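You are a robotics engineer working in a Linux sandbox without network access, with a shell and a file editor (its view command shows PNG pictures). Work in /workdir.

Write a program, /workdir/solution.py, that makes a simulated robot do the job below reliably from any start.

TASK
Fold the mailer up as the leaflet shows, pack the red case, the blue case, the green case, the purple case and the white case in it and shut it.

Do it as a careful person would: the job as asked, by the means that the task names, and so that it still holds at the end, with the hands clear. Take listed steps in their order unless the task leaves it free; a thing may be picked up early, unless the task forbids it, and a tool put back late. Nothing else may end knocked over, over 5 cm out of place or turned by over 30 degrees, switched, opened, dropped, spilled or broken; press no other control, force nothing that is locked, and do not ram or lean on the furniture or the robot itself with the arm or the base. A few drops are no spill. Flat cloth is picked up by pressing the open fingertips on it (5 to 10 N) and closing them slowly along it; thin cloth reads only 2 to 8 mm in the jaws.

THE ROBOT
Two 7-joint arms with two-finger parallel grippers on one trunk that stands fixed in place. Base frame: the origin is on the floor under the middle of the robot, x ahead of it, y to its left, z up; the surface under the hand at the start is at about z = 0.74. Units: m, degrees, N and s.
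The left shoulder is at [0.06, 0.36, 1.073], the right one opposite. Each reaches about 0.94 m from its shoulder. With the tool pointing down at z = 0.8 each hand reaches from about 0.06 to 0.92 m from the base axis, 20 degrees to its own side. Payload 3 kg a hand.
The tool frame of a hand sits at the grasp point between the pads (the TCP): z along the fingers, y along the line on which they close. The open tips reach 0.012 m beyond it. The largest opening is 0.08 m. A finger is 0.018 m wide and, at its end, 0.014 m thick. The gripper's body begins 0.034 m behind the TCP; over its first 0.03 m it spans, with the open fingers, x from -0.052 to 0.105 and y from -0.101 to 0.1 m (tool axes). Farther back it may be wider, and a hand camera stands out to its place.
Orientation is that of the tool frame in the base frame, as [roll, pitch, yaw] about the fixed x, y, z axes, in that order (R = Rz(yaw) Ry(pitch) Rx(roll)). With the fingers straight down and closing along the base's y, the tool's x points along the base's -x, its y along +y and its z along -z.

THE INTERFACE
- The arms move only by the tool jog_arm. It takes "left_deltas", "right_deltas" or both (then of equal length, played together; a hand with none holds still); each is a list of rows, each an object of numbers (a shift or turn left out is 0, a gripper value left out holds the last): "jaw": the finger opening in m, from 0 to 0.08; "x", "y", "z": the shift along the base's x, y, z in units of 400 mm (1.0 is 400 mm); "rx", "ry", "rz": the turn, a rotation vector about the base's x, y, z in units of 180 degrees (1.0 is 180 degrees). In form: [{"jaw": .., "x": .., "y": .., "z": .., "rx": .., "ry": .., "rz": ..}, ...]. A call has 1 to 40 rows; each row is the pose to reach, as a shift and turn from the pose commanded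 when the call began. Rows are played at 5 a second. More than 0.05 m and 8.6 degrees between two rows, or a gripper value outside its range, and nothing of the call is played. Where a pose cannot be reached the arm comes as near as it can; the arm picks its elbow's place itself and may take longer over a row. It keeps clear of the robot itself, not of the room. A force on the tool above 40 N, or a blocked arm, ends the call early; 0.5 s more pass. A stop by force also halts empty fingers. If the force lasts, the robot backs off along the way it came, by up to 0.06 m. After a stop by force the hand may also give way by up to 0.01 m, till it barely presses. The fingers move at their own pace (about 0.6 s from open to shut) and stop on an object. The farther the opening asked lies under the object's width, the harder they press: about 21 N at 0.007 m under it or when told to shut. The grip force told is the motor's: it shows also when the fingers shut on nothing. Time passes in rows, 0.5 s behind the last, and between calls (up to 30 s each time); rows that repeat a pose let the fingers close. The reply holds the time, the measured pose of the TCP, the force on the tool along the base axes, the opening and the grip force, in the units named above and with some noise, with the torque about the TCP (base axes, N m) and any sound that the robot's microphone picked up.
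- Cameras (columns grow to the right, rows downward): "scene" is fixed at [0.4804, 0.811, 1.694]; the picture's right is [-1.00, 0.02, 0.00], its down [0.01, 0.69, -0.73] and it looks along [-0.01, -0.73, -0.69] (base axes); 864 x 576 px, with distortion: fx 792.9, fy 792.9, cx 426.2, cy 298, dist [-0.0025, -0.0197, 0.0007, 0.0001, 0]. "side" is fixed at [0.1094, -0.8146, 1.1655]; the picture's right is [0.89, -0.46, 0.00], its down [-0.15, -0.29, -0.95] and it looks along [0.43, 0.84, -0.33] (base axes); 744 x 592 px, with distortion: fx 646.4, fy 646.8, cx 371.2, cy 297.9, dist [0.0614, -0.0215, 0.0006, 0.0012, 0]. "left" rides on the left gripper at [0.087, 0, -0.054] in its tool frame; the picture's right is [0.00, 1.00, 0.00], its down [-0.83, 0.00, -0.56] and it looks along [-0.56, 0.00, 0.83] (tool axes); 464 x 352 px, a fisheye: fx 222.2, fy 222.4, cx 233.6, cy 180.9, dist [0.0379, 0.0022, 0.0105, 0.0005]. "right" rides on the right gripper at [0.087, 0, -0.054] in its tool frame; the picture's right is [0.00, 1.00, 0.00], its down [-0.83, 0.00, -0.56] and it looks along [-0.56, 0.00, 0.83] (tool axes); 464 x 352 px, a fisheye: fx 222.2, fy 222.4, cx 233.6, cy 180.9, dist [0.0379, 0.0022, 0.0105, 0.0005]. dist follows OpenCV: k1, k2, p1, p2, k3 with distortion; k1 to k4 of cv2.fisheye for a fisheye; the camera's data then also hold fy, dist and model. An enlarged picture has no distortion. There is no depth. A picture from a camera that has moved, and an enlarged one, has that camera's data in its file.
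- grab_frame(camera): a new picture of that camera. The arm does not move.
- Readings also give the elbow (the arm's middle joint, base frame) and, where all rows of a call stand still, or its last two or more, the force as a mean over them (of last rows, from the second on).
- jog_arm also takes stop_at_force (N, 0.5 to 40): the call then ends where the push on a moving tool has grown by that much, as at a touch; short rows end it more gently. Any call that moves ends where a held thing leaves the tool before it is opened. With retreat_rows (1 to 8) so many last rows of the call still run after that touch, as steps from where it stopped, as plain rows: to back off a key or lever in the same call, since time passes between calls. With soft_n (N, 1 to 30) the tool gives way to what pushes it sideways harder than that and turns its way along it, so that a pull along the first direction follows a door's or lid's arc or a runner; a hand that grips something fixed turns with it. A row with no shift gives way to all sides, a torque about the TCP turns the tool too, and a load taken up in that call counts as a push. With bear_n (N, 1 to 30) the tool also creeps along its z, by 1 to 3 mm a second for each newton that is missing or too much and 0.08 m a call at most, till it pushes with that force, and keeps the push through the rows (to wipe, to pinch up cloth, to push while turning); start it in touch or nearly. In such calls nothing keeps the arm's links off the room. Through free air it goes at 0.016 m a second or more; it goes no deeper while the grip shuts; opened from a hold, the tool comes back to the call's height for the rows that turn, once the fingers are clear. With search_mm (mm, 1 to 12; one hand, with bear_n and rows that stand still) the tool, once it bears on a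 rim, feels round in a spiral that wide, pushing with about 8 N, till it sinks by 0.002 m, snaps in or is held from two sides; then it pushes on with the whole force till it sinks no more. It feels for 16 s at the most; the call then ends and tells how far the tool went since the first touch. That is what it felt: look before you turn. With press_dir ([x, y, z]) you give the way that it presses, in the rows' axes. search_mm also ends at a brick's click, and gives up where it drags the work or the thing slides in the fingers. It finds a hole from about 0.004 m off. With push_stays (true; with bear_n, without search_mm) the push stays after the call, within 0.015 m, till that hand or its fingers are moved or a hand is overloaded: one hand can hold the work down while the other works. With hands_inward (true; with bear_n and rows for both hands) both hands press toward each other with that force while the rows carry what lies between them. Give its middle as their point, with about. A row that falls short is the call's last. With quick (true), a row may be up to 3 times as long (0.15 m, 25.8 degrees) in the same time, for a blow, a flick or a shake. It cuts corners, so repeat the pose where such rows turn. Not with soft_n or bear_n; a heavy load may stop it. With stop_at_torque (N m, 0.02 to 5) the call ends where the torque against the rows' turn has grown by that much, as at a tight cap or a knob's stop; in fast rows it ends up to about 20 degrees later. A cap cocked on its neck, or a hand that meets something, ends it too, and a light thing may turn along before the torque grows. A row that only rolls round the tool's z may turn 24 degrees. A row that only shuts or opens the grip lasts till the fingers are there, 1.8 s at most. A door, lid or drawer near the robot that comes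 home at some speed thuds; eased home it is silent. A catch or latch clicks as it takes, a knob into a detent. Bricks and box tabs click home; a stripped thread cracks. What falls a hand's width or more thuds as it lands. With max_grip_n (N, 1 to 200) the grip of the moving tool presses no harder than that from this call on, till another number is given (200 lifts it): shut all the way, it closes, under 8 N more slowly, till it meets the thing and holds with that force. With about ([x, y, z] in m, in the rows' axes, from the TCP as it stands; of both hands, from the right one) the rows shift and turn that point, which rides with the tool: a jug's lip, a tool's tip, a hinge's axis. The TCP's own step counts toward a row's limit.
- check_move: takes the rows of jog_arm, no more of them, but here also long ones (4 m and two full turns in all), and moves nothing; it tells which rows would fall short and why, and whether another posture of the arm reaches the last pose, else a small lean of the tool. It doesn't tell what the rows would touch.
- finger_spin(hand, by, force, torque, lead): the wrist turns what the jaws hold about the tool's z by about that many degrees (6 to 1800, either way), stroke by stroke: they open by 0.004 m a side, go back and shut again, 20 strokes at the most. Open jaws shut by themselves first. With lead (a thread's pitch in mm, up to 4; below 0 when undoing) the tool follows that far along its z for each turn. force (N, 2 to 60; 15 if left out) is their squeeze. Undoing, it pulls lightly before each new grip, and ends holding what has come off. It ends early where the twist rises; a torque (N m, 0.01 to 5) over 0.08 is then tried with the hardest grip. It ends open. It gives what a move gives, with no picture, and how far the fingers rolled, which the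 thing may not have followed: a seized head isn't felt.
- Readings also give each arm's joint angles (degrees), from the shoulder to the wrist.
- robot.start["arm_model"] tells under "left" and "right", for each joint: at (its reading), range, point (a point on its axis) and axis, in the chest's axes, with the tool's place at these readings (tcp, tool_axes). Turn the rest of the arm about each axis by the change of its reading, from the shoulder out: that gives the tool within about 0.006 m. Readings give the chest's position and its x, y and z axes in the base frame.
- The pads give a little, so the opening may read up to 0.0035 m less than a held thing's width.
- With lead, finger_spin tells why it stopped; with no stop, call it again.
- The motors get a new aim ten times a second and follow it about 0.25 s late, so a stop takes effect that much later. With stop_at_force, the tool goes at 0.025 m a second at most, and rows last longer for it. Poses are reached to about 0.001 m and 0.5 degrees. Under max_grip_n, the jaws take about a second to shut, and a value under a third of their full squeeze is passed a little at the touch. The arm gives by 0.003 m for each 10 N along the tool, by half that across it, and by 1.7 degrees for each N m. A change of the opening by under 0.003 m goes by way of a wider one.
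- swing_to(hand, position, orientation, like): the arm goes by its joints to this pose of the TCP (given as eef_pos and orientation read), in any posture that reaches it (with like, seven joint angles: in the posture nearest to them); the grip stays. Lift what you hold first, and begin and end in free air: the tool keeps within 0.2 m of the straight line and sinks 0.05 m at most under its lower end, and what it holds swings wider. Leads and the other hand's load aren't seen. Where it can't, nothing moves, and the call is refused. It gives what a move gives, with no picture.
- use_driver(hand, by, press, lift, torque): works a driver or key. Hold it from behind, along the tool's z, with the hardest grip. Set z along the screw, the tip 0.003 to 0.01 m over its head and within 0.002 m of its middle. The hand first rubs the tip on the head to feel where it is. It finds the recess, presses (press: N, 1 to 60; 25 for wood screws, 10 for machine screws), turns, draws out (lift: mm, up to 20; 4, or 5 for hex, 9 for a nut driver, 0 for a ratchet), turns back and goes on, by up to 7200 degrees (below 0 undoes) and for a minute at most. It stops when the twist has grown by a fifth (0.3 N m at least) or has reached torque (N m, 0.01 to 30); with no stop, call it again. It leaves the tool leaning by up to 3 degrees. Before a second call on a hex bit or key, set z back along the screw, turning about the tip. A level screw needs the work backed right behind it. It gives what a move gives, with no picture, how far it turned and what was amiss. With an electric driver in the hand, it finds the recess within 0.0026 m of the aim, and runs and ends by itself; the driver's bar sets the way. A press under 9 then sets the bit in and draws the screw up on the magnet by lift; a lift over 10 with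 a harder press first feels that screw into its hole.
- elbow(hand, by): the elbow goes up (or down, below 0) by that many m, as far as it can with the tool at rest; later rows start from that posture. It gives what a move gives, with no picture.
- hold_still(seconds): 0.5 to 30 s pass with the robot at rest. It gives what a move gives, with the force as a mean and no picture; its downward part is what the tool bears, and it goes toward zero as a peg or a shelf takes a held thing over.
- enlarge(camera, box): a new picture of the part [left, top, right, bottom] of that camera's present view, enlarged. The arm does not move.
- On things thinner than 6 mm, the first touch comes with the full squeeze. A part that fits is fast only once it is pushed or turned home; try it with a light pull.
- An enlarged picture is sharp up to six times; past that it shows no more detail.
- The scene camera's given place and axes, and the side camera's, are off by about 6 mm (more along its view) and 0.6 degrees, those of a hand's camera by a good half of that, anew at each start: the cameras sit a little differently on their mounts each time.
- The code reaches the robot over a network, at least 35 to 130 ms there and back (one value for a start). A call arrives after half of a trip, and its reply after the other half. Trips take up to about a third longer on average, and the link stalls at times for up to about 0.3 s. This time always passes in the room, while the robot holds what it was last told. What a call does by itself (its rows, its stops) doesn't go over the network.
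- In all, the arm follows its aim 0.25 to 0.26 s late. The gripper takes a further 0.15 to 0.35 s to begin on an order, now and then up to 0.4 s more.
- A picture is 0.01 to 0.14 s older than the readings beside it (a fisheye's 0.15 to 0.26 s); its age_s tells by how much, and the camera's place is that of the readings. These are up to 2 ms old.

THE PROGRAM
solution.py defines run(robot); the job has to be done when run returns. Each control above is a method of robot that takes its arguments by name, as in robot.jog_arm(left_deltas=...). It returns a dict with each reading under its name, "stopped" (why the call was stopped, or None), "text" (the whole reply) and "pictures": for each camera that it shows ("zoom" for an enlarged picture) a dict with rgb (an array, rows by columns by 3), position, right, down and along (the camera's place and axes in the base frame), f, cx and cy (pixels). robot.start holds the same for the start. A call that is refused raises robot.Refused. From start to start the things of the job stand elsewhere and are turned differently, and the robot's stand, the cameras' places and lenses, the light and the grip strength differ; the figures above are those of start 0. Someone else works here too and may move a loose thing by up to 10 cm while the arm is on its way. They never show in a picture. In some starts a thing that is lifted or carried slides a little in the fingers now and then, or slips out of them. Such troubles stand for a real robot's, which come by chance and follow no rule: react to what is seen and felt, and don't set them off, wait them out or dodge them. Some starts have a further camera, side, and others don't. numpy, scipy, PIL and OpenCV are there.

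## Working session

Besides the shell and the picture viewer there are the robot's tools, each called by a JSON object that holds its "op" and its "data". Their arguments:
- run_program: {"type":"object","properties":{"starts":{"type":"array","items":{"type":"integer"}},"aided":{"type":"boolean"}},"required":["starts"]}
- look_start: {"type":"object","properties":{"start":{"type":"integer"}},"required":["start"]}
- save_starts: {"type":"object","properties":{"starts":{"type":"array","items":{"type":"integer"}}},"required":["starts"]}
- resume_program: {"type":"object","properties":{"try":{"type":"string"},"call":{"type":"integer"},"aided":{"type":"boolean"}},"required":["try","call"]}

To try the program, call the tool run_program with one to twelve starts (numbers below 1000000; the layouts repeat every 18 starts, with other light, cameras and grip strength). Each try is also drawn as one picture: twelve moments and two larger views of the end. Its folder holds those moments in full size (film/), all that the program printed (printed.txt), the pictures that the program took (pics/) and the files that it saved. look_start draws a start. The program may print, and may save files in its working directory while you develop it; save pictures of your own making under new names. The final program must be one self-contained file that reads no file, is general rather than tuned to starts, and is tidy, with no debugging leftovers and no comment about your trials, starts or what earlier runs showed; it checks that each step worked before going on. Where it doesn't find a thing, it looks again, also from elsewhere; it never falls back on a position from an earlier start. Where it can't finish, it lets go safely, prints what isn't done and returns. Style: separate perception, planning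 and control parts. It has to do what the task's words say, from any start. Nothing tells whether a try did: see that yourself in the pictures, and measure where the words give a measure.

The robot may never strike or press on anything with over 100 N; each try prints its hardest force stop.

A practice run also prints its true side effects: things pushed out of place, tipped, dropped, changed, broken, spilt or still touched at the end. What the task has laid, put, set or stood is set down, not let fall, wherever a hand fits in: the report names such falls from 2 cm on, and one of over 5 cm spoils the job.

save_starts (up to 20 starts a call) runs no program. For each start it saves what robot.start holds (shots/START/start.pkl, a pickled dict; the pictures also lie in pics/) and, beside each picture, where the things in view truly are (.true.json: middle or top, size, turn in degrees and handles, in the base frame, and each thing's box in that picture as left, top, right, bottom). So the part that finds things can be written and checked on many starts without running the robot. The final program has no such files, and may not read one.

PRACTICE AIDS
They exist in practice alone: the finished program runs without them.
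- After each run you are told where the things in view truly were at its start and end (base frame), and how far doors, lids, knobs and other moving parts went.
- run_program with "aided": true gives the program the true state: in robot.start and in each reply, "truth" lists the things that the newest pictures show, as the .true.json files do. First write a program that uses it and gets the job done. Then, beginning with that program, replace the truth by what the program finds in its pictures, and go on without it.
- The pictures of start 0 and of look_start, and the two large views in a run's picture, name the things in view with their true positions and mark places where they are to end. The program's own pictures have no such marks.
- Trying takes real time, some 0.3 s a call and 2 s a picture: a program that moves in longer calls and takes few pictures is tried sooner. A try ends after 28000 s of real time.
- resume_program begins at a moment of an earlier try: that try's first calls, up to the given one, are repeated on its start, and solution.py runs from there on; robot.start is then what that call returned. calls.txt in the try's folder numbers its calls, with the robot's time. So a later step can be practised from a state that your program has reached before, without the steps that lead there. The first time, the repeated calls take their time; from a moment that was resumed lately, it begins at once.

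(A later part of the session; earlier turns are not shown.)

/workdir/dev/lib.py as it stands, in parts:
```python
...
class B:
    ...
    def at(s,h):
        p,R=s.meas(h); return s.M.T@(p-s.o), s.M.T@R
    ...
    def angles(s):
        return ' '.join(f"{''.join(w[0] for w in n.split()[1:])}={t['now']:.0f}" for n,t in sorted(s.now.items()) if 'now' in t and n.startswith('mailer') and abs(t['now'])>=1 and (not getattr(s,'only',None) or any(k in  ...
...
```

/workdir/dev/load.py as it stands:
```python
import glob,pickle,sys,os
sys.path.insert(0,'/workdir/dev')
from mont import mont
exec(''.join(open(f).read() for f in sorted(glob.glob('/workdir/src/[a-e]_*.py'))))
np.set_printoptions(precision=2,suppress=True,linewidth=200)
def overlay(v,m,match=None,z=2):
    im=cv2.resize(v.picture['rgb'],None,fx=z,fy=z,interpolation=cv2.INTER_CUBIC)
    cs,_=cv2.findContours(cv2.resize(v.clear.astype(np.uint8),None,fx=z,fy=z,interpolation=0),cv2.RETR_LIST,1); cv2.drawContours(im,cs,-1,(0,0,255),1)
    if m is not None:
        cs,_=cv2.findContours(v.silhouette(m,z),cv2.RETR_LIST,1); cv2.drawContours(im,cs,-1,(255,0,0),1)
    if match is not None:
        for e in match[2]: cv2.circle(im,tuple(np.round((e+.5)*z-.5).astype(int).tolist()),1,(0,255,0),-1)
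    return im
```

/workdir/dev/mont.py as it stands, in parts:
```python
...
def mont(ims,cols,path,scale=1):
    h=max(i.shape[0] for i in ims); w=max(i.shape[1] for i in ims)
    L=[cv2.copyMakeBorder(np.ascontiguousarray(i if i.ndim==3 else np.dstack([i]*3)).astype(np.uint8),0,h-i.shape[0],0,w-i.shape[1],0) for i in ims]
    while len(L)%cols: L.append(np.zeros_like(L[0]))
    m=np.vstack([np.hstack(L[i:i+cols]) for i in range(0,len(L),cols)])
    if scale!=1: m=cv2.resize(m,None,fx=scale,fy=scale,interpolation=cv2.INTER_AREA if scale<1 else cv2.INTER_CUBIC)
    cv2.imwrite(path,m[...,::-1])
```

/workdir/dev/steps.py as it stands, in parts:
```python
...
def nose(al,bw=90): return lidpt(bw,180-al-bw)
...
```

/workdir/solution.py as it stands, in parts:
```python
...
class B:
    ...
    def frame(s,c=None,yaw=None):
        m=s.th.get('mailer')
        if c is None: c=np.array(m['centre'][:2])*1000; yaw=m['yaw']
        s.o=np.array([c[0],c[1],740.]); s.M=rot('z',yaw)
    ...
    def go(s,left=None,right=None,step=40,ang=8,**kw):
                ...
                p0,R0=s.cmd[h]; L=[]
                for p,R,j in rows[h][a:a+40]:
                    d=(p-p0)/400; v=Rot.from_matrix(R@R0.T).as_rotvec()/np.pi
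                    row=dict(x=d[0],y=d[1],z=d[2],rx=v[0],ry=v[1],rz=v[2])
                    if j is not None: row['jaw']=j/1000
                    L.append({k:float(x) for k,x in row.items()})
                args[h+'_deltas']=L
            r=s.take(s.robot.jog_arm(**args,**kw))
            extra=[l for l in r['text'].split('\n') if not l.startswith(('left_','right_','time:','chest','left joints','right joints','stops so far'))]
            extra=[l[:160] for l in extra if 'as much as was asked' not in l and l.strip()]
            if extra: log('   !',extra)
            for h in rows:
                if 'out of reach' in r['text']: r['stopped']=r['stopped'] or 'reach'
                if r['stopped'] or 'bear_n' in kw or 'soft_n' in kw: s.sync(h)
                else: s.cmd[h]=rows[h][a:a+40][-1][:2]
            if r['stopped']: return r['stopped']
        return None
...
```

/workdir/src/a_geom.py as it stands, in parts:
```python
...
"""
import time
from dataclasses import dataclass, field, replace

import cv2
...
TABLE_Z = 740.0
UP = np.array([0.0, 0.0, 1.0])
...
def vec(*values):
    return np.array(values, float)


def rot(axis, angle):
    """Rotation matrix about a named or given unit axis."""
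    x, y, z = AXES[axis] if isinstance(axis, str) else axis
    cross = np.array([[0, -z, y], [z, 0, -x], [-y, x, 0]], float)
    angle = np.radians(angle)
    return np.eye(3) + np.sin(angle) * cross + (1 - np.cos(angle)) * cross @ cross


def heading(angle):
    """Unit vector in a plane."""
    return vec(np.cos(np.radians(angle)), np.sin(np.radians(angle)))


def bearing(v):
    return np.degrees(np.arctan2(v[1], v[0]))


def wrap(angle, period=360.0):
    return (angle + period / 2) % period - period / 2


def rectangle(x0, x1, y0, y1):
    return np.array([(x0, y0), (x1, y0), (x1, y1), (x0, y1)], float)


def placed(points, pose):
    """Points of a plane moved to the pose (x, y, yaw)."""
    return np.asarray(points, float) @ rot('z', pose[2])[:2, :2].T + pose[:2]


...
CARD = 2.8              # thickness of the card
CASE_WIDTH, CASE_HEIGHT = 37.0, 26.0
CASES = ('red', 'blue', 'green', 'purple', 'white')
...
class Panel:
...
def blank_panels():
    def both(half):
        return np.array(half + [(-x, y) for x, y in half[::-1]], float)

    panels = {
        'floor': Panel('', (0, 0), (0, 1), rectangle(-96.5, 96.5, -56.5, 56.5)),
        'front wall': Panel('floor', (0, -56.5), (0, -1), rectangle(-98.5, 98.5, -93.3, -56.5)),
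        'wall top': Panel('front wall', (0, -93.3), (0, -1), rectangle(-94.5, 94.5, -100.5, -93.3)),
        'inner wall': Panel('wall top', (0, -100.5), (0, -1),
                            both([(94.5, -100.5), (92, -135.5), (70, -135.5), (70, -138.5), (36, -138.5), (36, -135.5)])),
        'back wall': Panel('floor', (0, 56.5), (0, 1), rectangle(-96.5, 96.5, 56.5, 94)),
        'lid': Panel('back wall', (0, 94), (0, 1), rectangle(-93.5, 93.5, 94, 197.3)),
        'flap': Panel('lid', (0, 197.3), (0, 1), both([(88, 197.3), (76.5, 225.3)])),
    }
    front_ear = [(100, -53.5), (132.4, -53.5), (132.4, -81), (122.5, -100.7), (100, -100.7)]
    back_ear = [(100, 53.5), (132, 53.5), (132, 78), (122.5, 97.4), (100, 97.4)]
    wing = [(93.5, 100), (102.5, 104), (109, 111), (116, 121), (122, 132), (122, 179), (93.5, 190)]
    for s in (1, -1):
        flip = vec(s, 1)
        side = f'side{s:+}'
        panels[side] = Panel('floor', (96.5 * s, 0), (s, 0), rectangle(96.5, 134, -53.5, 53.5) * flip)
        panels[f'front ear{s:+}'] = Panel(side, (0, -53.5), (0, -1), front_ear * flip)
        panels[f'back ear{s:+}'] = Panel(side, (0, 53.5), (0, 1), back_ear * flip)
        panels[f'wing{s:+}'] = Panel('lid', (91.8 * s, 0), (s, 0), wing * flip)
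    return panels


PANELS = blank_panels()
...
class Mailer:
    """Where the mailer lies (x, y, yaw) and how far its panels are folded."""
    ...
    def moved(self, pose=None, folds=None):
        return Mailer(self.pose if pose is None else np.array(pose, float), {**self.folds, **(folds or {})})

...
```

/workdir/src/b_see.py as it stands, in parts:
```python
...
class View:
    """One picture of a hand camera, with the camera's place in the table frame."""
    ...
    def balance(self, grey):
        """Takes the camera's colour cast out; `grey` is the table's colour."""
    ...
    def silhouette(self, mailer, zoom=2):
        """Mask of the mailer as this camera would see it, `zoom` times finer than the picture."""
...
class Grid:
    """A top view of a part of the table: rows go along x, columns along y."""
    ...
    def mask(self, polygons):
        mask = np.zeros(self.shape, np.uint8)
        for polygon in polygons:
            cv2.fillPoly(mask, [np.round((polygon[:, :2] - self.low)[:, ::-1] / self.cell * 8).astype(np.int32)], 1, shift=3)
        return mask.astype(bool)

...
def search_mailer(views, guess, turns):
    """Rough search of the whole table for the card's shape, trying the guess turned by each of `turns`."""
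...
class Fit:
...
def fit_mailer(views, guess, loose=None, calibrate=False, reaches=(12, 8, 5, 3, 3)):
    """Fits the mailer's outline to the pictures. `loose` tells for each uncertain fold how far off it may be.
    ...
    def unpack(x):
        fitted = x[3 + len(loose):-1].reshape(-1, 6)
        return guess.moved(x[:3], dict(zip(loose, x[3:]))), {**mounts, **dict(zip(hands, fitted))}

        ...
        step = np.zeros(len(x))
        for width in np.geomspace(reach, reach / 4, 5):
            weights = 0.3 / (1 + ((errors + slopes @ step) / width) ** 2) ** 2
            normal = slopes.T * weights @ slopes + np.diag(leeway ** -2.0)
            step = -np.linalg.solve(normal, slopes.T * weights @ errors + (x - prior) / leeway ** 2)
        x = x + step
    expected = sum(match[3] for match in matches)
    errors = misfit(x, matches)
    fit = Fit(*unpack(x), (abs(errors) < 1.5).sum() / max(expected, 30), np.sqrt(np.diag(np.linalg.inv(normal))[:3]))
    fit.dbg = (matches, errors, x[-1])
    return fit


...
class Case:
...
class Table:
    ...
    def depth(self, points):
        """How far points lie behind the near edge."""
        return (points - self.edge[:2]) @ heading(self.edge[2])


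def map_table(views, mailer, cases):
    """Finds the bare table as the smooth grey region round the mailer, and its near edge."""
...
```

{"op": "run_program", "data": {"starts": [4]}}

```text
start 4: the program ran to its end; ended at 8 s after 51 calls; force stops 0; side effects: none; picture: runs/054_start4/film.png
truly, at the start (base frame, m): mailer middle [0.547, 0.011, 0.741], turned -76.0 degrees; red case middle [0.559, 0.287, 0.753], turned -109.0 degrees; mailer inside top [0.549, 0.012, 0.743], turned -76.0 degrees; blue case middle [0.748, 0.236, 0.753], turned 63.0 degrees; green case middle [0.633, 0.238, 0.753], turned -141.0 degrees; purple case middle [0.435, -0.18, 0.753], turned -25.0 degrees; white case middle [0.752, -0.123, 0.753], turned 8.0 degrees; mailer right back ear middle [0.647, -0.083, 0.741], turned to 0.0 degrees (shut 90.0, open 0.0); mailer right side middle [0.575, -0.101, 0.741], turned to 0.0 degrees (shut 90.0, open 0.0); mailer right lid wing middle [0.716, -0.056, 0.741], turned to 0.0 degrees (shut 90.0, open 0.0); wooden cloth tray middle [0.564, -0.32, 0.76], turned -90.0 degrees; mailer right front ear middle [0.501, -0.118, 0.741], turned to 0.0 degrees (shut 90.0, open 0.0); mailer back wall middle [0.621, 0.029, 0.741], turned to -0.0 degrees (shut 90.0, open 0.0); mailer lid middle [0.689, 0.045, 0.741], turned to -0.0 degrees (shut 90.0, open 0.0); casting flask middle [0.734, 0.48, 0.816], turned 90.0 degrees; mailer lid flap middle [0.752, 0.061, 0.741], turned to 0.0 degrees (shut 90.0, open 0.0)
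truly, at the end (base frame, m): mailer middle [0.547, 0.011, 0.741], turned -76.0 degrees; red case middle [0.559, 0.287, 0.753], turned -109.0 degrees; mailer inside top [0.549, 0.012, 0.743], turned -76.0 degrees; blue case middle [0.748, 0.236, 0.753], turned 63.0 degrees; green case middle [0.633, 0.238, 0.753], turned -141.0 degrees; purple case middle [0.435, -0.18, 0.753], turned -25.0 degrees; white case middle [0.752, -0.123, 0.753], turned 8.0 degrees; wooden cloth tray middle [0.564, -0.32, 0.76], turned -90.0 degrees; casting flask middle [0.734, 0.48, 0.816], turned 90.0 degrees; claw ring pattern middle [0.561, 0.487, 0.766], turned -99.0 degrees; claw ring pattern middle [0.561, 0.529, 0.766], turned -87.0 degrees; mailer left back ear middle [0.593, 0.14, 0.741], turned to 0.0 degrees (shut 90.0, open 0.0); mailer left lid wing middle [0.666, 0.148, 0.741], turned to 0.0 degrees (shut 90.0, open 0.0); drilled block middle [0.584, 0.55, 0.747], turned -90.0 degrees; claw ring pattern middle [0.561, 0.571, 0.766], turned -95.0 degrees; mailer left side middle [0.52, 0.123, 0.741], turned to 0.0 degrees (shut 90.0, open 0.0)
truly, parts that move: mailer right back ear turns from 90 (shut) to 0 (open) degrees: 0 at the start, 0 to 0 on the way, 0 at the end; mailer right side turns from 90 (shut) to 0 (open) degrees: 0 at the start, 0 to 0 on the way, 0 at the end; mailer right lid wing turns from 90 (shut) to 0 (open) degrees: 0 at the start, 0 to 0 on the way, 0 at the end; mailer right front ear turns from 90 (shut) to 0 (open) degrees: 0 at the start, 0 to 0 on the way, 0 at the end; mailer back wall turns from 90 (shut) to 0 (open) degrees: -0 at the start, -0 to -0 on the way, -0 at the end; mailer lid turns from 90 (shut) to 0 (open) degrees: -0 at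 the start, -0 to -0 on the way, -0 at the end; mailer lid flap turns from 90 (shut) to 0 (open) degrees: 0 at the start, 0 to 0 on the way, 0 at the end; mailer left back ear turns from 90 (shut) to 0 (open) degrees: 0 at the start, 0 to 0 on the way, 0 at the end
```

```bash
cd /workdir && ./show
```

```text
/workdir/runs/054_start4
left brg0 az180 lean0: z14:805 z75:810 z170:810
left brg0 az180 lean8: z14:830 z75:840 z170:840
left brg0 az180 lean15: z14:850 z75:860 z170:865
left brg0 az90.0 lean0: z14:805 z75:810 z170:810
left brg-25 az180 lean0: z14:805 z75:810 z170:810
left brg-25 az180 lean8: z14:830 z75:835 z170:835
left brg-25 az180 lean15: z14:845 z75:855 z170:860
left brg-25 az90.0 lean0: z14:805 z75:810 z170:810
right brg0 az180 lean0: z14:805 z75:810 z170:810
right brg0 az180 lean8: z14:830 z75:840 z170:840
right brg0 az180 lean15: z14:850 z75:860 z170:865
right brg0 az270.0 lean0: z14:805 z75:810 z170:810
right brg25 az180 lean0: z14:805 z75:810 z170:810
right brg25 az180 lean8: z14:825 z75:835 z170:840
right brg25 az180 lean15: z14:845 z75:855 z170:860
right brg25 az270.0 lean0: z14:805 z75:810 z170:810
right hand would fall short: row 13, 14, 15, 16, 17, 18, 19, 20, 21, 22, 23, 24, 25, 26, 27, 28, 29, 30 (row 13: the arm is stretched; short by 0.004 m and 0.0 degrees; no clear posture reaches the last pose from here)
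dict_keys(['stopped', 'text', 'time', 'left_eef_pos', 'left_orientation', 'left_wrist_force', 'left_mean force', 'left_moment', 'left_opening', 'left_grasp_force', 'left_joint angles', 'left_elbow', 'right_eef_pos', 'right_orientation', 'right_wrist_force', 'right_mean force', 'right_moment', 'right_opening', 'right_grasp_force', 'right_joint angles', 'right_elbow', 'chest position', 'chest axes', 'pictures'])
time: 7.3
left_eef_pos: [0.5981, 0.3301, 0.989]
left_orientation: [180.0, 0.0, -180.0]
left_wrist_force: [0.3, -0.3, -0.3]
left_mean force: [0.15, -0.13, -0.18]
left_moment: [0.0, 0.0, -0.02]
left_opening: 0.0802
left_grasp_force: 0.0
left_joint angles: [1.1, 4.1, 2.1, 126.3, -0.2, 49.6, 3.3]
left_elbow: [0.1652, 0.353, 1.3819]
right_eef_pos: [0.6015, -0.3289, 0.9879]
right_orientation: [180.0, 0.0, -180.0]
right_wrist_force: [-0.2, 0.8, -0.4]
right_mean force: [0.15, 0.03, -0.03]
right_moment: [0.02, 0.02, 0.03]
right_opening: 0.0799
right_grasp_force: 0.1
right_joint angles: [3.7, 4.7, -0.4, 125.7, 0.0, 49.6, 3.3]
right_elbow: [0.1674, -0.3533, 1.3797]
chest position: [-0.0, 0.0002, 1.0731]
chest axes: [[1.0, 0.0, 0.0], [0.0, 1.0, 0.0], [0.0, 0.0, 1.0]]
dict_keys(['stopped', 'text', 'time', 'left_eef_pos', 'left_orientation', 'left_wrist_force', 'left_moment', 'left_opening', 'left_grasp_force', 'left_joint angles', 'left_elbow', 'right_eef_pos', 'right_orientation', 'right_wrist_force', 'right_moment', 'right_opening', 'right_grasp_force', 'right_joint angles', 'right_elbow', "left joints allow a turn about the tool's z of", 'chest position', 'chest axes', 'pictures']) dict_keys([])
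```

```bash
cd /workdir && cat > src/c_plan.py <<'E'


# ======================================================================================================================
# Planning
# ======================================================================================================================

TIP = 12.2                      # from the TCP to the fingertips
FINGER_WIDTH, FINGER_DEPTH = 18.4, 14.7
SHOULDER = {'left': vec(60, 360), 'right': vec(60, -360)}
AZIMUTH = {'left': 115.0, 'right': 245.0}       # middle of the directions in which a hand can point its camera side
AZIMUTH_RANGE = 130.0
REACH = 792.0                   # from the shoulder, fingers down
TRAVEL_HEIGHT = 170.0
GRIP_HEIGHT = 22.0              # of the TCP over a case's bottom
CARRY_HEIGHT = GRIP_HEIGHT + 46
SLOTS = [(46, 27), (46, -17), (-46, 27), (-46, -17), (0, 5)]


@dataclass
class Pose:
    """Place and axes of a tool, and the opening to go with them (None keeps it)."""
    at: np.ndarray
    axes: np.ndarray
    jaw: float = None

    def shifted(self, x=0.0, y=0.0, z=0.0):
        return replace(self, at=self.at + (x, y, z))

    def at_height(self, z):
        return replace(self, at=vec(*self.at[:2], z))

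    def opened(self, jaw):
        return replace(self, jaw=jaw)


class Frame:
    """A frame on the table. A mirrored one lets either hand play the part that is written for the mailer's +x side."""

    def __init__(self, pose=(0, 0, 0), side=1):
        self.origin = vec(pose[0], pose[1], 0)
        self.turn, self.flip = rot('z', pose[2]) @ np.diag([side, 1, 1]), np.diag([1, side, 1])

    def to_table(self, pose):
        return Pose(self.origin + self.turn @ pose.at, self.turn @ pose.axes @ self.flip, pose.jaw)

    def from_table(self, pose):
        return Pose(self.turn.T @ (pose.at - self.origin), self.turn.T @ pose.axes @ self.flip, pose.jaw)


def tool(azimuth, lean=0.0, roll=0.0):
    """Fingers down with the camera toward `azimuth`; the hand leans toward its camera and rolls about that direction."""
    return rot('z', azimuth) @ np.diag([1.0, -1, -1]) @ rot('y', -lean) @ rot('x', roll)


def fingertip(point, axes, offset, jaw):
    """The pose that puts a spot at the end of the fingers (`offset` along the tool's x and y) on a point."""
    return Pose(vec(*point) - axes @ (*offset, TIP), axes, jaw)


def blade(point, azimuth, jaw=0.0, lean=0.0):
    """Pushing with the narrow face of the fingers that looks away from the camera."""
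    return fingertip(point, tool(azimuth, lean), (-FINGER_WIDTH / 2, 0), jaw)


def far_pad(point, roll, jaw):
    """Working with the pad of the finger on the lid's side; the hand stands beside the mailer."""
    return fingertip(point, tool(0, 0, roll), (0, -jaw / 2), jaw)


def near_pad(point, roll, jaw):
    return fingertip(point, tool(0, 0, roll), (0, jaw / 2), jaw)


def interpolate(hand, start, end, shares):
    """Poses between two others; the hand turns the way round that its wrist allows."""
    azimuths = [AZIMUTH[hand] + wrap(bearing(pose.axes[:, 0]) - AZIMUTH[hand]) for pose in (start, end)]
    first, last = (rot('z', -azimuth) @ pose.axes for azimuth, pose in zip(azimuths, (start, end)))
    tilt = Rotation.from_matrix(first.T @ last).as_rotvec()
    return [Pose(start.at + (end.at - start.at) * share,
                 rot('z', np.interp(share, (0, 1), azimuths)) @ first @ Rotation.from_rotvec(tilt * share).as_matrix(), end.jaw)
            for share in shares]


def angle_between(first, second):
    return np.degrees(Rotation.from_matrix(first.axes.T @ second.axes).magnitude())


def rows_along(starts, paths, step, turn):
    """Cuts the hands' paths into equally many rows of at most `step` mm and `turn` degrees."""
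    rows, last = {hand: [] for hand in paths}, dict(starts)
    for k in range(max(map(len, paths.values()))):
        goals = {hand: path[min(k, len(path) - 1)] for hand, path in paths.items()}
        count = 1
        for hand, goal in goals.items():
            quarters = interpolate(hand, last[hand], goal, np.linspace(0, 1, 5))
            angle = 4 * max(map(angle_between, quarters, quarters[1:]))
            count = max(count, int(np.ceil(max(np.linalg.norm(goal.at - last[hand].at) / step, angle / turn) - 1e-6)))
        for hand, goal in goals.items():
            rows[hand] += interpolate(hand, last[hand], goal, np.arange(1, count + 1) / count)
        last = goals
    return rows


def steps(start, end, step):
    """Evenly spaced values after `start` up to `end`."""
    return np.linspace(start, end, int(np.ceil(abs(end - start) / step)) + 1)[1:]


# ---- Paths of the fingers on the card, in the mailer frame ----

def folding_tip(angle, length):
    """Distance from the hinge and height of a fingertip that holds a panel at an angle, 9 mm inside its free edge."""
    if angle <= 90:
        out, height = (0, CARD / 2) + length * heading(angle) + CARD / 2 * heading(angle - 90)
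        return vec(out, max(height - 9, 1))
    return (0, CARD / 2) + (length - 9) * heading(angle) + CARD / 2 * heading(angle - 90)


def ear_push(angle, side_angle, end):
    """The shut fingers against the front (end -1) or back (end 1) ear of a standing side."""
    along, normal = heading(-90 - angle), heading(-angle)
    half = vec(FINGER_WIDTH / 2, FINGER_DEPTH)
    slide = half * np.clip(3 * normal, -1, 1)
    stand_off = CARD / 2 + (half * np.sign(normal) - slide) @ normal
    x, y = (96.5 + 33 * heading(side_angle)[0], -53.5) + 30 * along + slide + stand_off * normal
    return Pose(vec(x, -end * y, 36), tool(0), 0)


def front_point(wall, top, inner, distance):
    """(y, z) on the outer face of the inner wall, `distance` from its hinge, with the front's three folds at these angles."""
    point, direction = vec(-56.5, CARD / 2), 180
    for fold, length in (wall, 36.8), (top, 7.2), (inner, distance):
        direction -= fold
        point = point + length * heading(direction)
    return point + CARD / 2 * heading(direction + 90)


def curling_push(wall, top, edge_shift, force=9.0):
    """Both fingers against the inner wall's free edge, pushing along the front wall so that its top fold bends first."""
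    inner = min(14, top)
    total = wall + top + inner
    force = min(force, 4.8 / max(heading(top + inner)[1], 0.01))
    point = front_point(wall, top, inner, 35) - (0, 11) if total < 90 else front_point(wall, top, inner, 24)
    y, z = point + force * heading(-wall) / (1.3, 2.5)
    return blade((0, y + edge_shift, z), -90, 36, np.clip(0.4 * (total - 80), 0, 22))


def hooking_push(point):
    """The back of the far finger at (y, z)."""
    return fingertip((LEAD_X, *point), tool(0, 0, 10), (0, -28 / 2 - 13), 28)


LEAD_X = 62.0                   # where along the mailer the leading hand works on the front wall and the lid
FLAP_HINGE, FLAP_LENGTH, FLAP_STAND = 197.3, 28.2, 40.0


def flap_pinch(point, squeeze=None, sink=0.0, give=0.0):
    """The near finger stands on the lid while the far pad is at a point (out from the flap's hinge, up)."""
    out, up = point
    raised = 13 if up > CARD else 0
    span = vec(out + FLAP_STAND + raised, up - CARD)
    jaw = np.linalg.norm(span) - raised
    pose = far_pad((40, FLAP_HINGE + out, up - sink), bearing(span), jaw)
    return Pose(pose.at, rot('x', give) @ pose.axes, None if squeeze is None else jaw - squeeze)


def flap_tip(angle):
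    """Where the far pad's end has to be to hold the flap at an angle."""
    edge = point = (0, CARD / 2) + FLAP_LENGTH * heading(angle) + CARD / 2 * heading(angle - 90)
    for _ in range(4):
        roll = bearing(point + (FLAP_STAND + 13, -CARD))
        point = edge - 9 * heading(min(angle, roll + 90) if angle >= roll + 90 else roll + 90) if angle < roll + 90 else edge - 9 * heading(angle)
        point[1] = max(point[1], 0.5)
    return point


def lid_point(wall, lid, short=0.0):
    """(y, z) on the lid's outer face, `short` of its nose, with the back wall and the lid folded by these angles."""
    return (56.5, CARD / 2) + 37.5 * heading(wall) + (103.3 - short) * heading(wall + lid) + CARD / 2 * heading(wall + lid - 90)


def nose_push(wall, lid, roll=0.0):
    """The far pad behind the lid's nose."""
    y, z = lid_point(wall, lid) - 2.5 * np.clip((80 - wall) / 50, 0, 1) * heading(wall + lid)
    return far_pad((LEAD_X, y, z - 11), roll, 80)


def lid_press(wall, gape, short, roll=0.0, jaw=80.0, sink=0.0):
    """The far pad's end on the lid, which stands `gape` degrees open."""
    y, z = lid_point(wall, 180 - gape - wall, short)
    return far_pad((LEAD_X, y, z - sink), roll, jaw)


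def nose_press(gape, lift=0.0):
    """The helping hand's shut fingers on the lid's nose."""
    y, z = lid_point(90, 90 - gape)
    return Pose(vec(-78, y, z + TIP + lift), tool(180, 6), 0)


def tucking_grip(gape, flap, distance, short, squeeze, sink):
    """The far pad's end on the lid and the near pad on the flap, which is folded by `flap`, `distance` from its hinge."""
    lid = 180 - gape
    on_lid = lid_point(90, 90 - gape, short) - (0, sink)
    on_flap = lid_point(90, 90 - gape) - CARD / 2 * heading(lid - 90) + min(distance, FLAP_LENGTH) * heading(lid + flap)
    span, past = on_lid - on_flap - CARD / 2 * heading(lid + flap - 90), max(0, distance - FLAP_LENGTH)
    jaw = np.sqrt(span @ span - past ** 2)
    return far_pad((LEAD_X, *on_lid), bearing(span) + bearing((jaw, past)), jaw).opened(None if squeeze is None else jaw - squeeze)


# ---- Room on the table ----

SIDES_ROOM = [rectangle(-165, 165, -32, 32), rectangle(-135, 135, -102, 102)]
STATION_ROOM = mirrored([(130, -140), (130, 50), (175, 90), (175, 235), (120, 275)])
PIVOT = vec(0, 43)              # middle of the flat blank
FINGER_PRINT = np.array([(x, s * y) for x in (-11, 0, 11) for y in (26, 37, 48) for s in (1, -1)])
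HAND_PRINT = np.array([(x, y) for x in (-36, 0, 36) for y in (-101, -50, 50, 101)] + [(x, y) for x in (-52, 70, 105) for y in (-50, 0, 50)])


def clearance(grid, mask):
    """Distance of each cell from the marked ones."""
    return ndimage.distance_transform_edt(~mask) * grid.cell if mask.any() else np.full(grid.shape, 1000.0)


def stretch(hand, points):
    return np.linalg.norm(points - SHOULDER[hand], axis=-1)


def hand_at(pose, side):
    """The hand that is on this side of a mailer."""
    return 'left' if side * heading(pose[2])[1] > 0 else 'right'


def lead_side(pose):
    """The side of the mailer whose hand reaches the flap more easily."""
    return min((1, -1), key=lambda side: stretch(hand_at(pose, side), placed((40 * side, 210), pose)))


def choose_station(table, mailer):
    """A pose at the near edge, with the mailer's front hanging over it and room for the hands on both sides."""
    room = clearance(table.grid, ~table.free & (table.depth(table.grid.points) > 15))
    outline = np.concatenate([np.linspace(a, b, 6) for a, b in zip(STATION_ROOM[1:-2], STATION_ROOM[2:-1])])

    def cost(pose):
        cramped = np.clip(80 - table.grid.value(room, placed(outline, pose)), 0, None).mean()
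        needs = [(side, (-65 * side, 155)) for side in (1, -1)] + [(lead_side(pose), (40 * lead_side(pose), 200))]
        farthest = max(stretch(hand_at(pose, side), placed(point, pose)) for side, point in needs)
        return cramped + max(0, farthest - REACH + 15) + 0.03 * np.linalg.norm(pose[:2] - mailer.pose[:2])

    inward = table.edge[2]
    return min((vec(*placed((85, along), table.edge), inward - 90) for along in np.arange(-250, 251, 5)), key=cost)


@dataclass
class Slide:
    """How a hand that pinches a side wall moves the mailer."""
    hand: str
    side: int
    azimuth: float          # of the hand, in the mailer frame
    poses: list             # of the mailer

    def swept(self, mailer):
        return [faces[0] for pose in self.poses for faces in mailer.moved(pose).faces().values()]


def plan_slide(start, goal):
    """The mailer turns about its middle while that goes straight; the hand is the one whose wrist allows the turn."""
    options = []
    ends = np.array([placed(PIVOT, start), placed(PIVOT, goal)])
    for turn in wrap(goal[2] - start[2]) + vec(0, 360, -360):
        for hand, side, azimuth in itertools.product(SHOULDER, (1, -1), (90, -90)):
            first = wrap(start[2] + azimuth - AZIMUTH[hand])
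            twist = max(abs(first), abs(first + turn))
            farthest = max(stretch(hand, placed((96.5 * side, 0), pose)) for pose in (start, goal))
            cost = abs(turn) + 0.2 * farthest + 0.3 * abs(wrap(goal[2] + azimuth - 180)) + 20 * max(0, twist - AZIMUTH_RANGE)
            options.append((cost, turn, hand, side, azimuth))
    _, turn, hand, side, azimuth = min(options)
    poses = []
    for share in steps(0, 1, 1 / max(abs(turn) / 5, np.linalg.norm(ends[1] - ends[0]) / 12, 1)):
        yaw = start[2] + turn * share
        poses.append(vec(*placed(-PIVOT, (*(ends[0] + (ends[1] - ends[0]) * share), yaw)), yaw))
    return Slide(hand, side, azimuth, poses)


class Obstacles:
    """What a hand that grips a case has to keep clear of."""

    def __init__(self, table, mailer, cases):
        self.grid = grid = table.grid
        faces = [face for pair in mailer.faces().values() for face in pair]
        self.low = clearance(grid, grid.mask([face for face in faces if face[:, 2].max() > 9] + [case.outline() for case in cases]))
        self.tall = clearance(grid, grid.mask([face for face in faces if face[:, 2].max() > 50]))
        self.unknown = ndimage.gaussian_filter((~table.free & (table.depth(grid.points) > 15)).astype(float), 3)

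    def crowding(self, place, azimuth):
        fingers, hand = (placed(points, (*place, azimuth)) for points in (FINGER_PRINT, HAND_PRINT))
        value = self.grid.value
        return (60 * np.clip(5 - value(self.low, fingers), 0, None).mean() + 150 * value(self.unknown, fingers).mean()
                + 60 * np.clip(10 - value(self.tall, hand), 0, None).mean() + 60 * value(self.unknown, hand).mean())


@dataclass
class Grasp:
    hand: str
    azimuth: float
    lean: float

    def pose(self, place, height, jaw=None):
        return Pose(vec(*place[:2], height), tool(self.azimuth, self.lean), jaw)


def choose_grasp(case, obstacles, hands=tuple(SHOULDER)):
    """The least crowded way to grip a case, and its cost. Beyond its reach a hand leans back toward its shoulder."""
    options = []
    place = case.pose[:2]
    for hand, azimuth in itertools.product(hands, case.pose[2] + vec(0, 90, 180, 270)):
        distance = stretch(hand, place)
        gain = 3 * max(heading(azimuth) @ (SHOULDER[hand] - place) / distance, 0.01)
        lean = max(0, distance - REACH) / gain
        twist = abs(wrap(azimuth - AZIMUTH[hand]))
        cost = (obstacles.crowding(place, azimuth) + 0.1 * distance + 0.08 * abs(wrap(azimuth - 180))
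                + 3 * lean + 50 * max(0, lean - 15) + 20 * max(0, twist - AZIMUTH_RANGE))
        options.append((cost, Grasp(hand, azimuth, min(lean, 15))))
    return min(options, key=lambda option: option[0])[::-1]


def choose_parking(table, case, hand, obstacles, reserved):
    """A place near a case that the work will not need, and the grasp in which to set it down; None if there is none."""
    grid = table.grid
    good = (clearance(grid, ~table.free) > 28) & (reserved > 34) & (obstacles.low > 45) & (stretch(hand, grid.points) < REACH - 25)
    spots = grid.points[::3, ::3][good[::3, ::3]]
    spots = spots[np.argsort(np.linalg.norm(spots - case.pose[:2], axis=1))[:300]]

    def cost(option):
        spot, azimuth = option
        return (obstacles.crowding(spot, azimuth) + 0.1 * np.linalg.norm(spot - case.pose[:2])
                + 0.4 * max(0, 70 - grid.value(obstacles.low, spot[None])[0]))

    azimuths = table.edge[2] + vec(180, 90 if hand == 'left' else 270)
    return min(itertools.product(spots, azimuths), key=cost, default=None)


def way_round_lid(mailer, place):
    """Points on the way from a place to the open mailer that keep a low hand clear of the raised lid."""
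    x, y = Frame(mailer.pose).from_table(Pose(vec(*place[:2], 0), np.eye(3))).at[:2]
    lane = np.copysign(165, x)
    points = [(lane, y)] * int(abs(x) < 165 and y > 60) + [(lane, 20)] * int(y > 30)
    return [placed(point, mailer.pose) for point in points]
E
python3 - <<'E'
import re
p='/workdir/src/a_geom.py'; s=open(p).read()
s=s.replace("import time\n","import itertools\nimport re\nimport time\n")
s=s.replace('''def placed(points, pose):''','''def mirrored(half):
    """A polygon that is symmetric in x, from one of its halves."""
    return np.array(half + [(-x, y) for x, y in half[::-1]], float)


def placed(points, pose):''')
s=s.replace('''    def both(half):
        return np.array(half + [(-x, y) for x, y in half[::-1]], float)

''','').replace("both([","mirrored([")
open(p,'w').write(s)
p='/workdir/src/c_plan.py'; s=open(p).read()
s=s.replace("point = edge - 9 * heading(min(angle, roll + 90) if angle >= roll + 90 else roll + 90) if angle < roll + 90 else edge - 9 * heading(angle)","point = edge - 9 * heading(max(angle, roll + 90))")
open(p,'w').write(s)
E
```

```text
(no output)
```

```bash
cd /workdir/dev && cat t2.py t4.py mont.py | cut -c1-240
```

```text
from load import *
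import collections
res=collections.defaultdict(list); acc=0; wsum=0
g=Grid((-145,0),(232,142),0.3)
for s in (0,2,3,7,13,15):
    D=pickle.load(open(f'../runs/053_start{s}/data.pkl','rb'))
    V=[View(d['cam'],d['pic'],80,np.zeros(6)) for d in D if d['cam']!='scene' and d['tag']!='turned']
    for v in V[2:]: v.balance(V[v.hand=='right'].grey)
    f=fit_mailer(V,search_mailer(V[:2],Mailer(vec(600,0,0)),range(-180,180,6)),calibrate=True)
    for v in V[2:]:
        for sg in (1,-1):
            P=at_height(placed(g.points[...,::-1]*(sg,1),f.mailer.pose),2.8); px=v.project(P)
            d=P-v.place; w=v.shows(px)*(abs(d[...,2])/np.linalg.norm(d,axis=-1))**12/np.linalg.norm(d,axis=-1)**2
            acc=acc+w*sample(v.brown,px); wsum=wsum+w
im=acc/(wsum+1e-20); im=np.clip(im*400,0,255).astype(np.uint8); im=np.dstack([im]*3)
for p in PANELS.values(): cv2.polylines(im,[np.round((p.outline[:,::-1]-g.low)[:,::-1]/g.cell*8).astype(np.int32)],True,(255,0,0),1,shift=3)
cv2.imwrite('../v/m.png',np.ascontiguousarray(im.transpose(1,0,2)[::-1,:,::-1]))
b=acc/(wsum+1e-20)
def ex(y,x0=70):
    r=b[int(round((y+145)/.3))]; i=int(x0/.3); k=i+np.flatnonzero(r[i:]>.27).max(); return round(k*.3+.15,1)
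def ey(x,y0,y1):
    r=b[:,int(round(x/.3))]; ys=np.arange(len(r))*.3-145; m=(ys>min(y0,y1))&(ys<max(y0,y1))&(r>.27); return round((ys[m].max()+.15 if y1>y0 else ys[m].min()-.15),1)
print([(y,ex(y)) for y in (-133,-125,-115,-105,-98,-94,-90,-85,-80,-70,-60,-40,0,40,60,70,75,80,85,90,95,105,110,115,120,125,130,135,150,170,178,182,186,192,196,200,210,220,224)])
print([(x,ey(x,-80,-144)) for x in (10,25,50,60,80,90,104,110,118,122)],[(x,ey(x,60,99)) for x in (108,112,118,122)],[(x,ey(x,150,231)) for x in (10,40,70,95,105,115)])
from load import *
from lay import things
ims=[]
for s in (0,2,3,7,13,15):
    D=pickle.load(open(f'../runs/053_start{s}/data.pkl','rb')); t0=time.process_time()
    V=[View(d['cam'],d['pic'],80,np.zeros(6)) for d in D if d['cam']!='scene' and d['tag']!='turned']
    for v in V[2:]: v.balance(V[v.hand=='right'].grey)
    T=things(s); g=search_mailer(V[:2],Mailer(vec(600,0,0)),range(-180,180,6))
    f=fit_mailer(V,fit_mailer(V[:2],g).mailer,calibrate=True); c=np.array(T['white case']['centre'][:2])*1000; o=f'{s} '
    for v in V[:4]:
        k=case_candidates(v,'white',f.mailer.pose[:2],450,26,100); d=np.linalg.norm(k-c,axis=1)
        o+=f' rank {d.argmin()}/{len(d)} d {d.min():.0f} m {measure_case(v,"white",c,26).merit:.2f} |'
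        gr=Grid(c-50,c+50,.7); ims.append(sample(v.picture['rgb'],v.project(at_height(gr.points,26))))
    print(o)
mont(ims,8,'../v/m.png')
import cv2,numpy as np
def mont(ims,cols,path,scale=1):
    h=max(i.shape[0] for i in ims); w=max(i.shape[1] for i in ims)
    L=[cv2.copyMakeBorder(np.ascontiguousarray(i if i.ndim==3 else np.dstack([i]*3)).astype(np.uint8),0,h-i.shape[0],0,w-i.shape[1],0) for i in ims]
    while len(L)%cols: L.append(np.zeros_like(L[0]))
    m=np.vstack([np.hstack(L[i:i+cols]) for i in range(0,len(L),cols)])
    if scale!=1: m=cv2.resize(m,None,fx=scale,fy=scale,interpolation=cv2.INTER_AREA if scale<1 else cv2.INTER_CUBIC)
    cv2.imwrite(path,m[...,::-1])
```

```bash
cd /workdir && cat > src/d_ctrl.py <<'E'


# ======================================================================================================================
# Control
# ======================================================================================================================

class Hitch(Exception):
    """A move did not go as planned."""


class Arms:
    """The robot's arms and hand cameras, in the table frame."""

    def __init__(self, robot):
        self.robot, self.readings = robot, robot.start
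        self.aims = {hand: self.measured(hand) for hand in SHOULDER}
        self.mounts = {hand: np.zeros(6) for hand in SHOULDER}
        self.greys = {}
        self.clicks = 0

    def measured(self, hand):
        axes = Rotation.from_euler('xyz', self.readings[f'{hand}_orientation'], degrees=True).as_matrix()
        return Pose(np.array(self.readings[f'{hand}_eef_pos']) * 1000 - TABLE_Z * UP, axes)

    def force(self, hand):
        return np.array(self.readings.get(f'{hand}_mean force', self.readings[f'{hand}_wrist_force']))

    def opening(self, hand):
        return self.readings[f'{hand}_opening'] * 1000

    def sync(self, hands):
        for hand in hands:
            self.aims[hand] = self.measured(hand)

    def wait(self, seconds):
        self.readings = self.robot.hold_still(seconds=seconds)

    def view(self, hand):
        picture = self.robot.grab_frame(camera=hand)['pictures'][hand]
        view = View(hand, picture, self.opening(hand), self.mounts[hand], self.greys.get(hand))
        self.greys[hand] = view.grey
        return view

    def _row(self, hand, pose):
        aim = self.aims[hand]
        turn = Rotation.from_matrix(pose.axes @ aim.axes.T).as_rotvec() / np.pi
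        row = dict(zip(('x', 'y', 'z', 'rx', 'ry', 'rz'), map(float, (*(pose.at - aim.at) / 400, *turn))))
        return row if pose.jaw is None else {**row, 'jaw': float(np.clip(pose.jaw, 0, 80)) / 1000}

    def move(self, paths, step=40.0, turn=8.0, carrying=False, **options):
        """Takes the hands along their paths. Tells whether a touch that was asked for ended the move."""
        rows = rows_along(self.aims, paths, step, turn)
        while all(rows.values()):
            deltas = {f'{hand}_deltas': [self._row(hand, pose) for pose in poses[:40]] for hand, poses in rows.items()}
            try:
                self.readings = reply = self.robot.jog_arm(**deltas, **options)
            except self.robot.Refused as refusal:
                raise Hitch(f'a move was refused: {refusal}') from refusal
            text, played = reply['text'], 40
            self.clicks += ''.join(re.findall(r'heard:.*', text)).count('click')
            shortfall = re.search(r'short by ([\d.]+) m and ([\d.]+) degrees', text)
            if reply['stopped'] or shortfall or 'bear_n' in options:
                self.sync(rows)
            else:
                self.aims.update({hand: poses[:40][-1].opened(None) for hand, poses in rows.items()})
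            if 'as much as was asked' in text:
                return True
            if 'held thing left' in text and not carrying:
                played = int(re.search(r'stopped in row (\d+)', text)[1])
            elif reply['stopped']:
                raise Hitch(reply['stopped'])
            if shortfall and (float(shortfall[1]) > 0.005 or float(shortfall[2]) > 3):
                raise Hitch('a pose was out of reach')
            rows = {hand: poses[played:] for hand, poses in rows.items()}
        return False

    def travel(self, goals):
        """Takes the hands up, across and down to poses in free air; one after the other where they might meet."""
        self.sync(goals)
        if len(goals) == 2:
            left, right = (np.linspace(self.aims[hand].at[:2], goals[hand].at[:2], 10) for hand in ('left', 'right'))
            gaps = np.linalg.norm(left - right, axis=1)
            if gaps.min() < min(240, gaps[0] - 20, gaps[-1] - 20):
                left_first = np.linalg.norm(left[-1] - right[0]) > np.linalg.norm(right[-1] - left[0])
                for hand in sorted(goals, reverse=not left_first):
                    self.travel({hand: goals[hand]})
                return
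        self.move({hand: [self.aims[hand].at_height(max(self.aims[hand].at[2], TRAVEL_HEIGHT)),
                          goal.at_height(max(goal.at[2], TRAVEL_HEIGHT)), goal, goal] for hand, goal in goals.items()})
        self.sync(goals)


class Hand:
    """One hand, working in a frame."""

    def __init__(self, arms, name, frame=Frame()):
        self.arms, self.name, self.frame = arms, name, frame

    @property
    def aim(self):
        return self.frame.from_table(self.arms.aims[self.name])

    @property
    def measured(self):
        return self.frame.from_table(self.arms.measured(self.name))

    @property
    def force(self):
        return self.frame.turn.T @ self.arms.force(self.name)

    @property
    def opening(self):
        return self.arms.opening(self.name)

    def path(self, poses):
        return {self.name: [self.frame.to_table(pose) for pose in poses]}

    def go(self, *poses, **options):
        return self.arms.move(self.path(poses), **options)

    def travel(self, pose):
        self.arms.travel({self.name: self.frame.to_table(pose)})

    def grip(self, jaw, **options):
        self.go(*[self.aim.opened(jaw)] * 3, **options)

    def lower(self, pose):
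        """Comes down to a pose from above, feeling for anything in the way."""
        self.travel(pose.at_height(max(pose.at[2] + 20, 58)))
        if self.go(pose, step=5, stop_at_force=5):
            raise Hitch('something was in the way of the fingers')

    def touch(self, pose):
        """Comes down on a surface that should stop the hand at this pose."""
        self.lower(pose.shifted(z=4))
        if not self.go(pose.shifted(z=-5), step=0.8, stop_at_force=2):
            raise Hitch('the fingers found nothing to stand on')

    def pin(self, pose, force):
        """Holds the work down till the hand is moved again."""
        self.touch(pose)
        self.go(*[self.aim] * 6, bear_n=force, push_stays=True, press_dir=[0, 0, -1])

    def pin_card(self, x, y, force, jaw=0):
        self.pin(Pose(vec(x, y, CARD + TIP), tool(180), jaw), force)

    def lift(self, height=TRAVEL_HEIGHT):
        self.arms.sync([self.name])
        self.go(self.aim.shifted(z=12), self.aim.at_height(max(height, self.aim.at[2] + 12)))


def pry_up(hand, hinge, y, length):
    """Presses on the free edge of a flat panel and lifts it by friction. Returns how far off its place the edge was."""
    hand.touch(blade((hinge + length + 5, y, 0), 0))
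    pressing, advance = hand.aim.shifted(z=0.3), 8
    for _ in range(6):
        pressing = pressing.shifted(x=-advance)
        hand.go(*[pressing] * 3, step=1.2)
        if hand.force[0] > 11:
            break
        advance = min((13 - hand.force[0]) / 2.5, 4)
    else:
        raise Hitch('the finger did not meet the edge of the card')
    preload = hand.measured.at[0] - pressing.at[0]
    offset = hand.measured.at[0] - FINGER_WIDTH / 2 - hinge - length
    arc = [(length - preload * (1 - angle / 125)) * heading(angle) for angle in (*range(1, 10), *np.arange(10, 51, 2.5))]
    hand.go(*[pressing.shifted(x=out + preload - length, z=up) for out, up in arc])
    hand.go(blade((hinge + length + 5 + offset, y, arc[-1][1] - 4), 0), step=8)
    return offset


def fold_panel(hand, hinge, y, length, angle, top, dwell):
    """Folds a panel that now stands at `angle` inward to `top` and holds it there, since the card springs back."""
    def holding(fold, gap):
        out, up = folding_tip(fold, length)
        return blade((hinge + out + gap, y, up), 0)

    if angle < 14:
        hinge += pry_up(hand, hinge, y, length)
        hand.go(holding(15, 4.5))
    else:
        hand.lower(holding(15, 8).shifted(z=2))
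    hand.go(*[holding(fold, -1.5) for fold in (*range(20, 101, 5), 100, 100)])
    if hand.force[0] < 1.2:
        hand.go(holding(60, 10))
        raise Hitch('the finger slipped over the edge of the card')
    hand.go(*[holding(fold, -1.5) for fold in steps(100, top, 5)])
    hand.arms.wait(dwell)
    hand.go(*[holding(fold, 2) for fold in steps(top, 70, 10)], holding(70, 8).shifted(z=25))


def fold_ear(hand, side_angle, end):
    def pushing(angle):
        return ear_push(angle, side_angle, end)

    hand.lower(pushing(0).shifted(x=12))
    hand.go(*[pushing(angle) for angle in np.arange(0, 151, 7.5)])
    hand.arms.wait(4)
    hand.go(*[pushing(angle) for angle in steps(150, 70, 16)], pushing(70).shifted(z=40))


def slide_mailer(arms, mailer, slide):
    wall = Pose(vec(slide.side * (96.5 + 22 * heading(mailer.folds[f'side{slide.side:+}'])[0]), 0, 28), tool(slide.azimuth))
    hand = Hand(arms, slide.hand, Frame(mailer.pose))
    hand.lower(wall.opened(26))
    hand.grip(0, max_grip_n=15)
    try:
        if hand.opening < 0.8:
            raise Hitch('the fingers missed the side wall')
        arms.move({slide.hand: [Frame(pose).to_table(wall) for pose in slide.poses]}, carrying=True)
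    finally:
        hand.grip(26)


def curl_front(hand):
    """Rolls the overhanging front up by its free edge, which sets the folds of the front wall and of its top."""
    start = curling_push(0, 0, 0, 0)
    hand.lower(start.shifted(y=-8))
    if not hand.go(start.shifted(y=6), step=0.8, stop_at_force=2):
        raise Hitch('the fingers did not meet the front edge')
    shift = hand.measured.at[1] - start.at[1] - 0.5
    hand.go(*[curling_push(6 * share, 4 * share, shift, 4 + 5 * share) for share in np.linspace(0, 1, 8)])
    states = [(6, 4), (13, 14), (16, 35), (18, 55), (20, 75), (22, 95), (40, 92), (58, 86)]
    hand.go(*[curling_push(*state, shift) for a, b in zip(states, states[1:]) for state in np.linspace(a, b, 6)[1:]])
    hand.arms.wait(10)
    hand.go(blade((0, -90, 55), -90, 36, 22), blade((0, -130, 55), -90, 36, 22), blade((0, -135, 100), -90, 36, 10), step=10)


def hook_front(hand):
    """Stands the curled front wall up and brings the inner wall over the ears, with a finger on either side of the wall."""
    hand.lower(hooking_push((-115, 48)))
    states = [(37, 47, 2), (55, 68, 6), (68, 84, 6), (80, 88, 6), (90, 86, 4)]
    hand.go(hooking_push((-105, 48)), *[hooking_push(front_point(*state, 26) + (2, 0))
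                                        for a, b in zip(states, states[1:]) for state in np.linspace(a, b, 7)[1:]])


def press_inner_wall(hand):
    """Slides down astride the front wall, which turns the inner wall down; eases off where that catches."""
    def astride(z, roll=0.0):
        return near_pad((LEAD_X, -56.5, z), roll, np.interp(z, (14, 28), (30, 32)))

    for _ in range(5):
        hand.go(*[astride(37, 17)] * 3, step=3, max_grip_n=19)
        for z in 32, 28, 24, 20, 14, 8, 5:
            hand.go(*[astride(z, np.interp(z, (28, 33), (0, 8)))] * 3, step=2)
            if hand.force[2] > 14:
                break
        else:
            return
    raise Hitch('the inner wall would not go down')


def latch_front(hand):
    """Squeezes the two walls together and pushes them down till their tabs click into the floor."""
    hand.go(*[near_pad((LEAD_X, -56.5, 5), 0, jaw) for jaw in (26, 22, 18, 14) for _ in range(3)])
    wall = Pose(vec(LEAD_X, -53.5, 20), tool(0))
    hand.go(wall.opened(15), wall, step=2)
    hand.grip(0, max_grip_n=15)
    clicks = hand.arms.clicks
    for z in 14, 12, 10, 8, 6, 4:
        hand.go(*[wall.at_height(z)] * 2, step=1)
        if hand.arms.clicks >= clicks + 2 or hand.force[2] > 26:
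            break
    hand.go(wall.at_height(17), step=3)
    hand.grip(24)


def hold_front_wall(hand, tilt):
    """Takes the mailer by its front wall and tips it forward, which lifts the lid's end off the table."""
    wall = Pose(vec(-55, -53, 27), tool(180))
    hand.lower(wall.opened(30))
    hand.grip(0, max_grip_n=200)
    if not 6 < hand.opening < 13:
        hand.grip(30)
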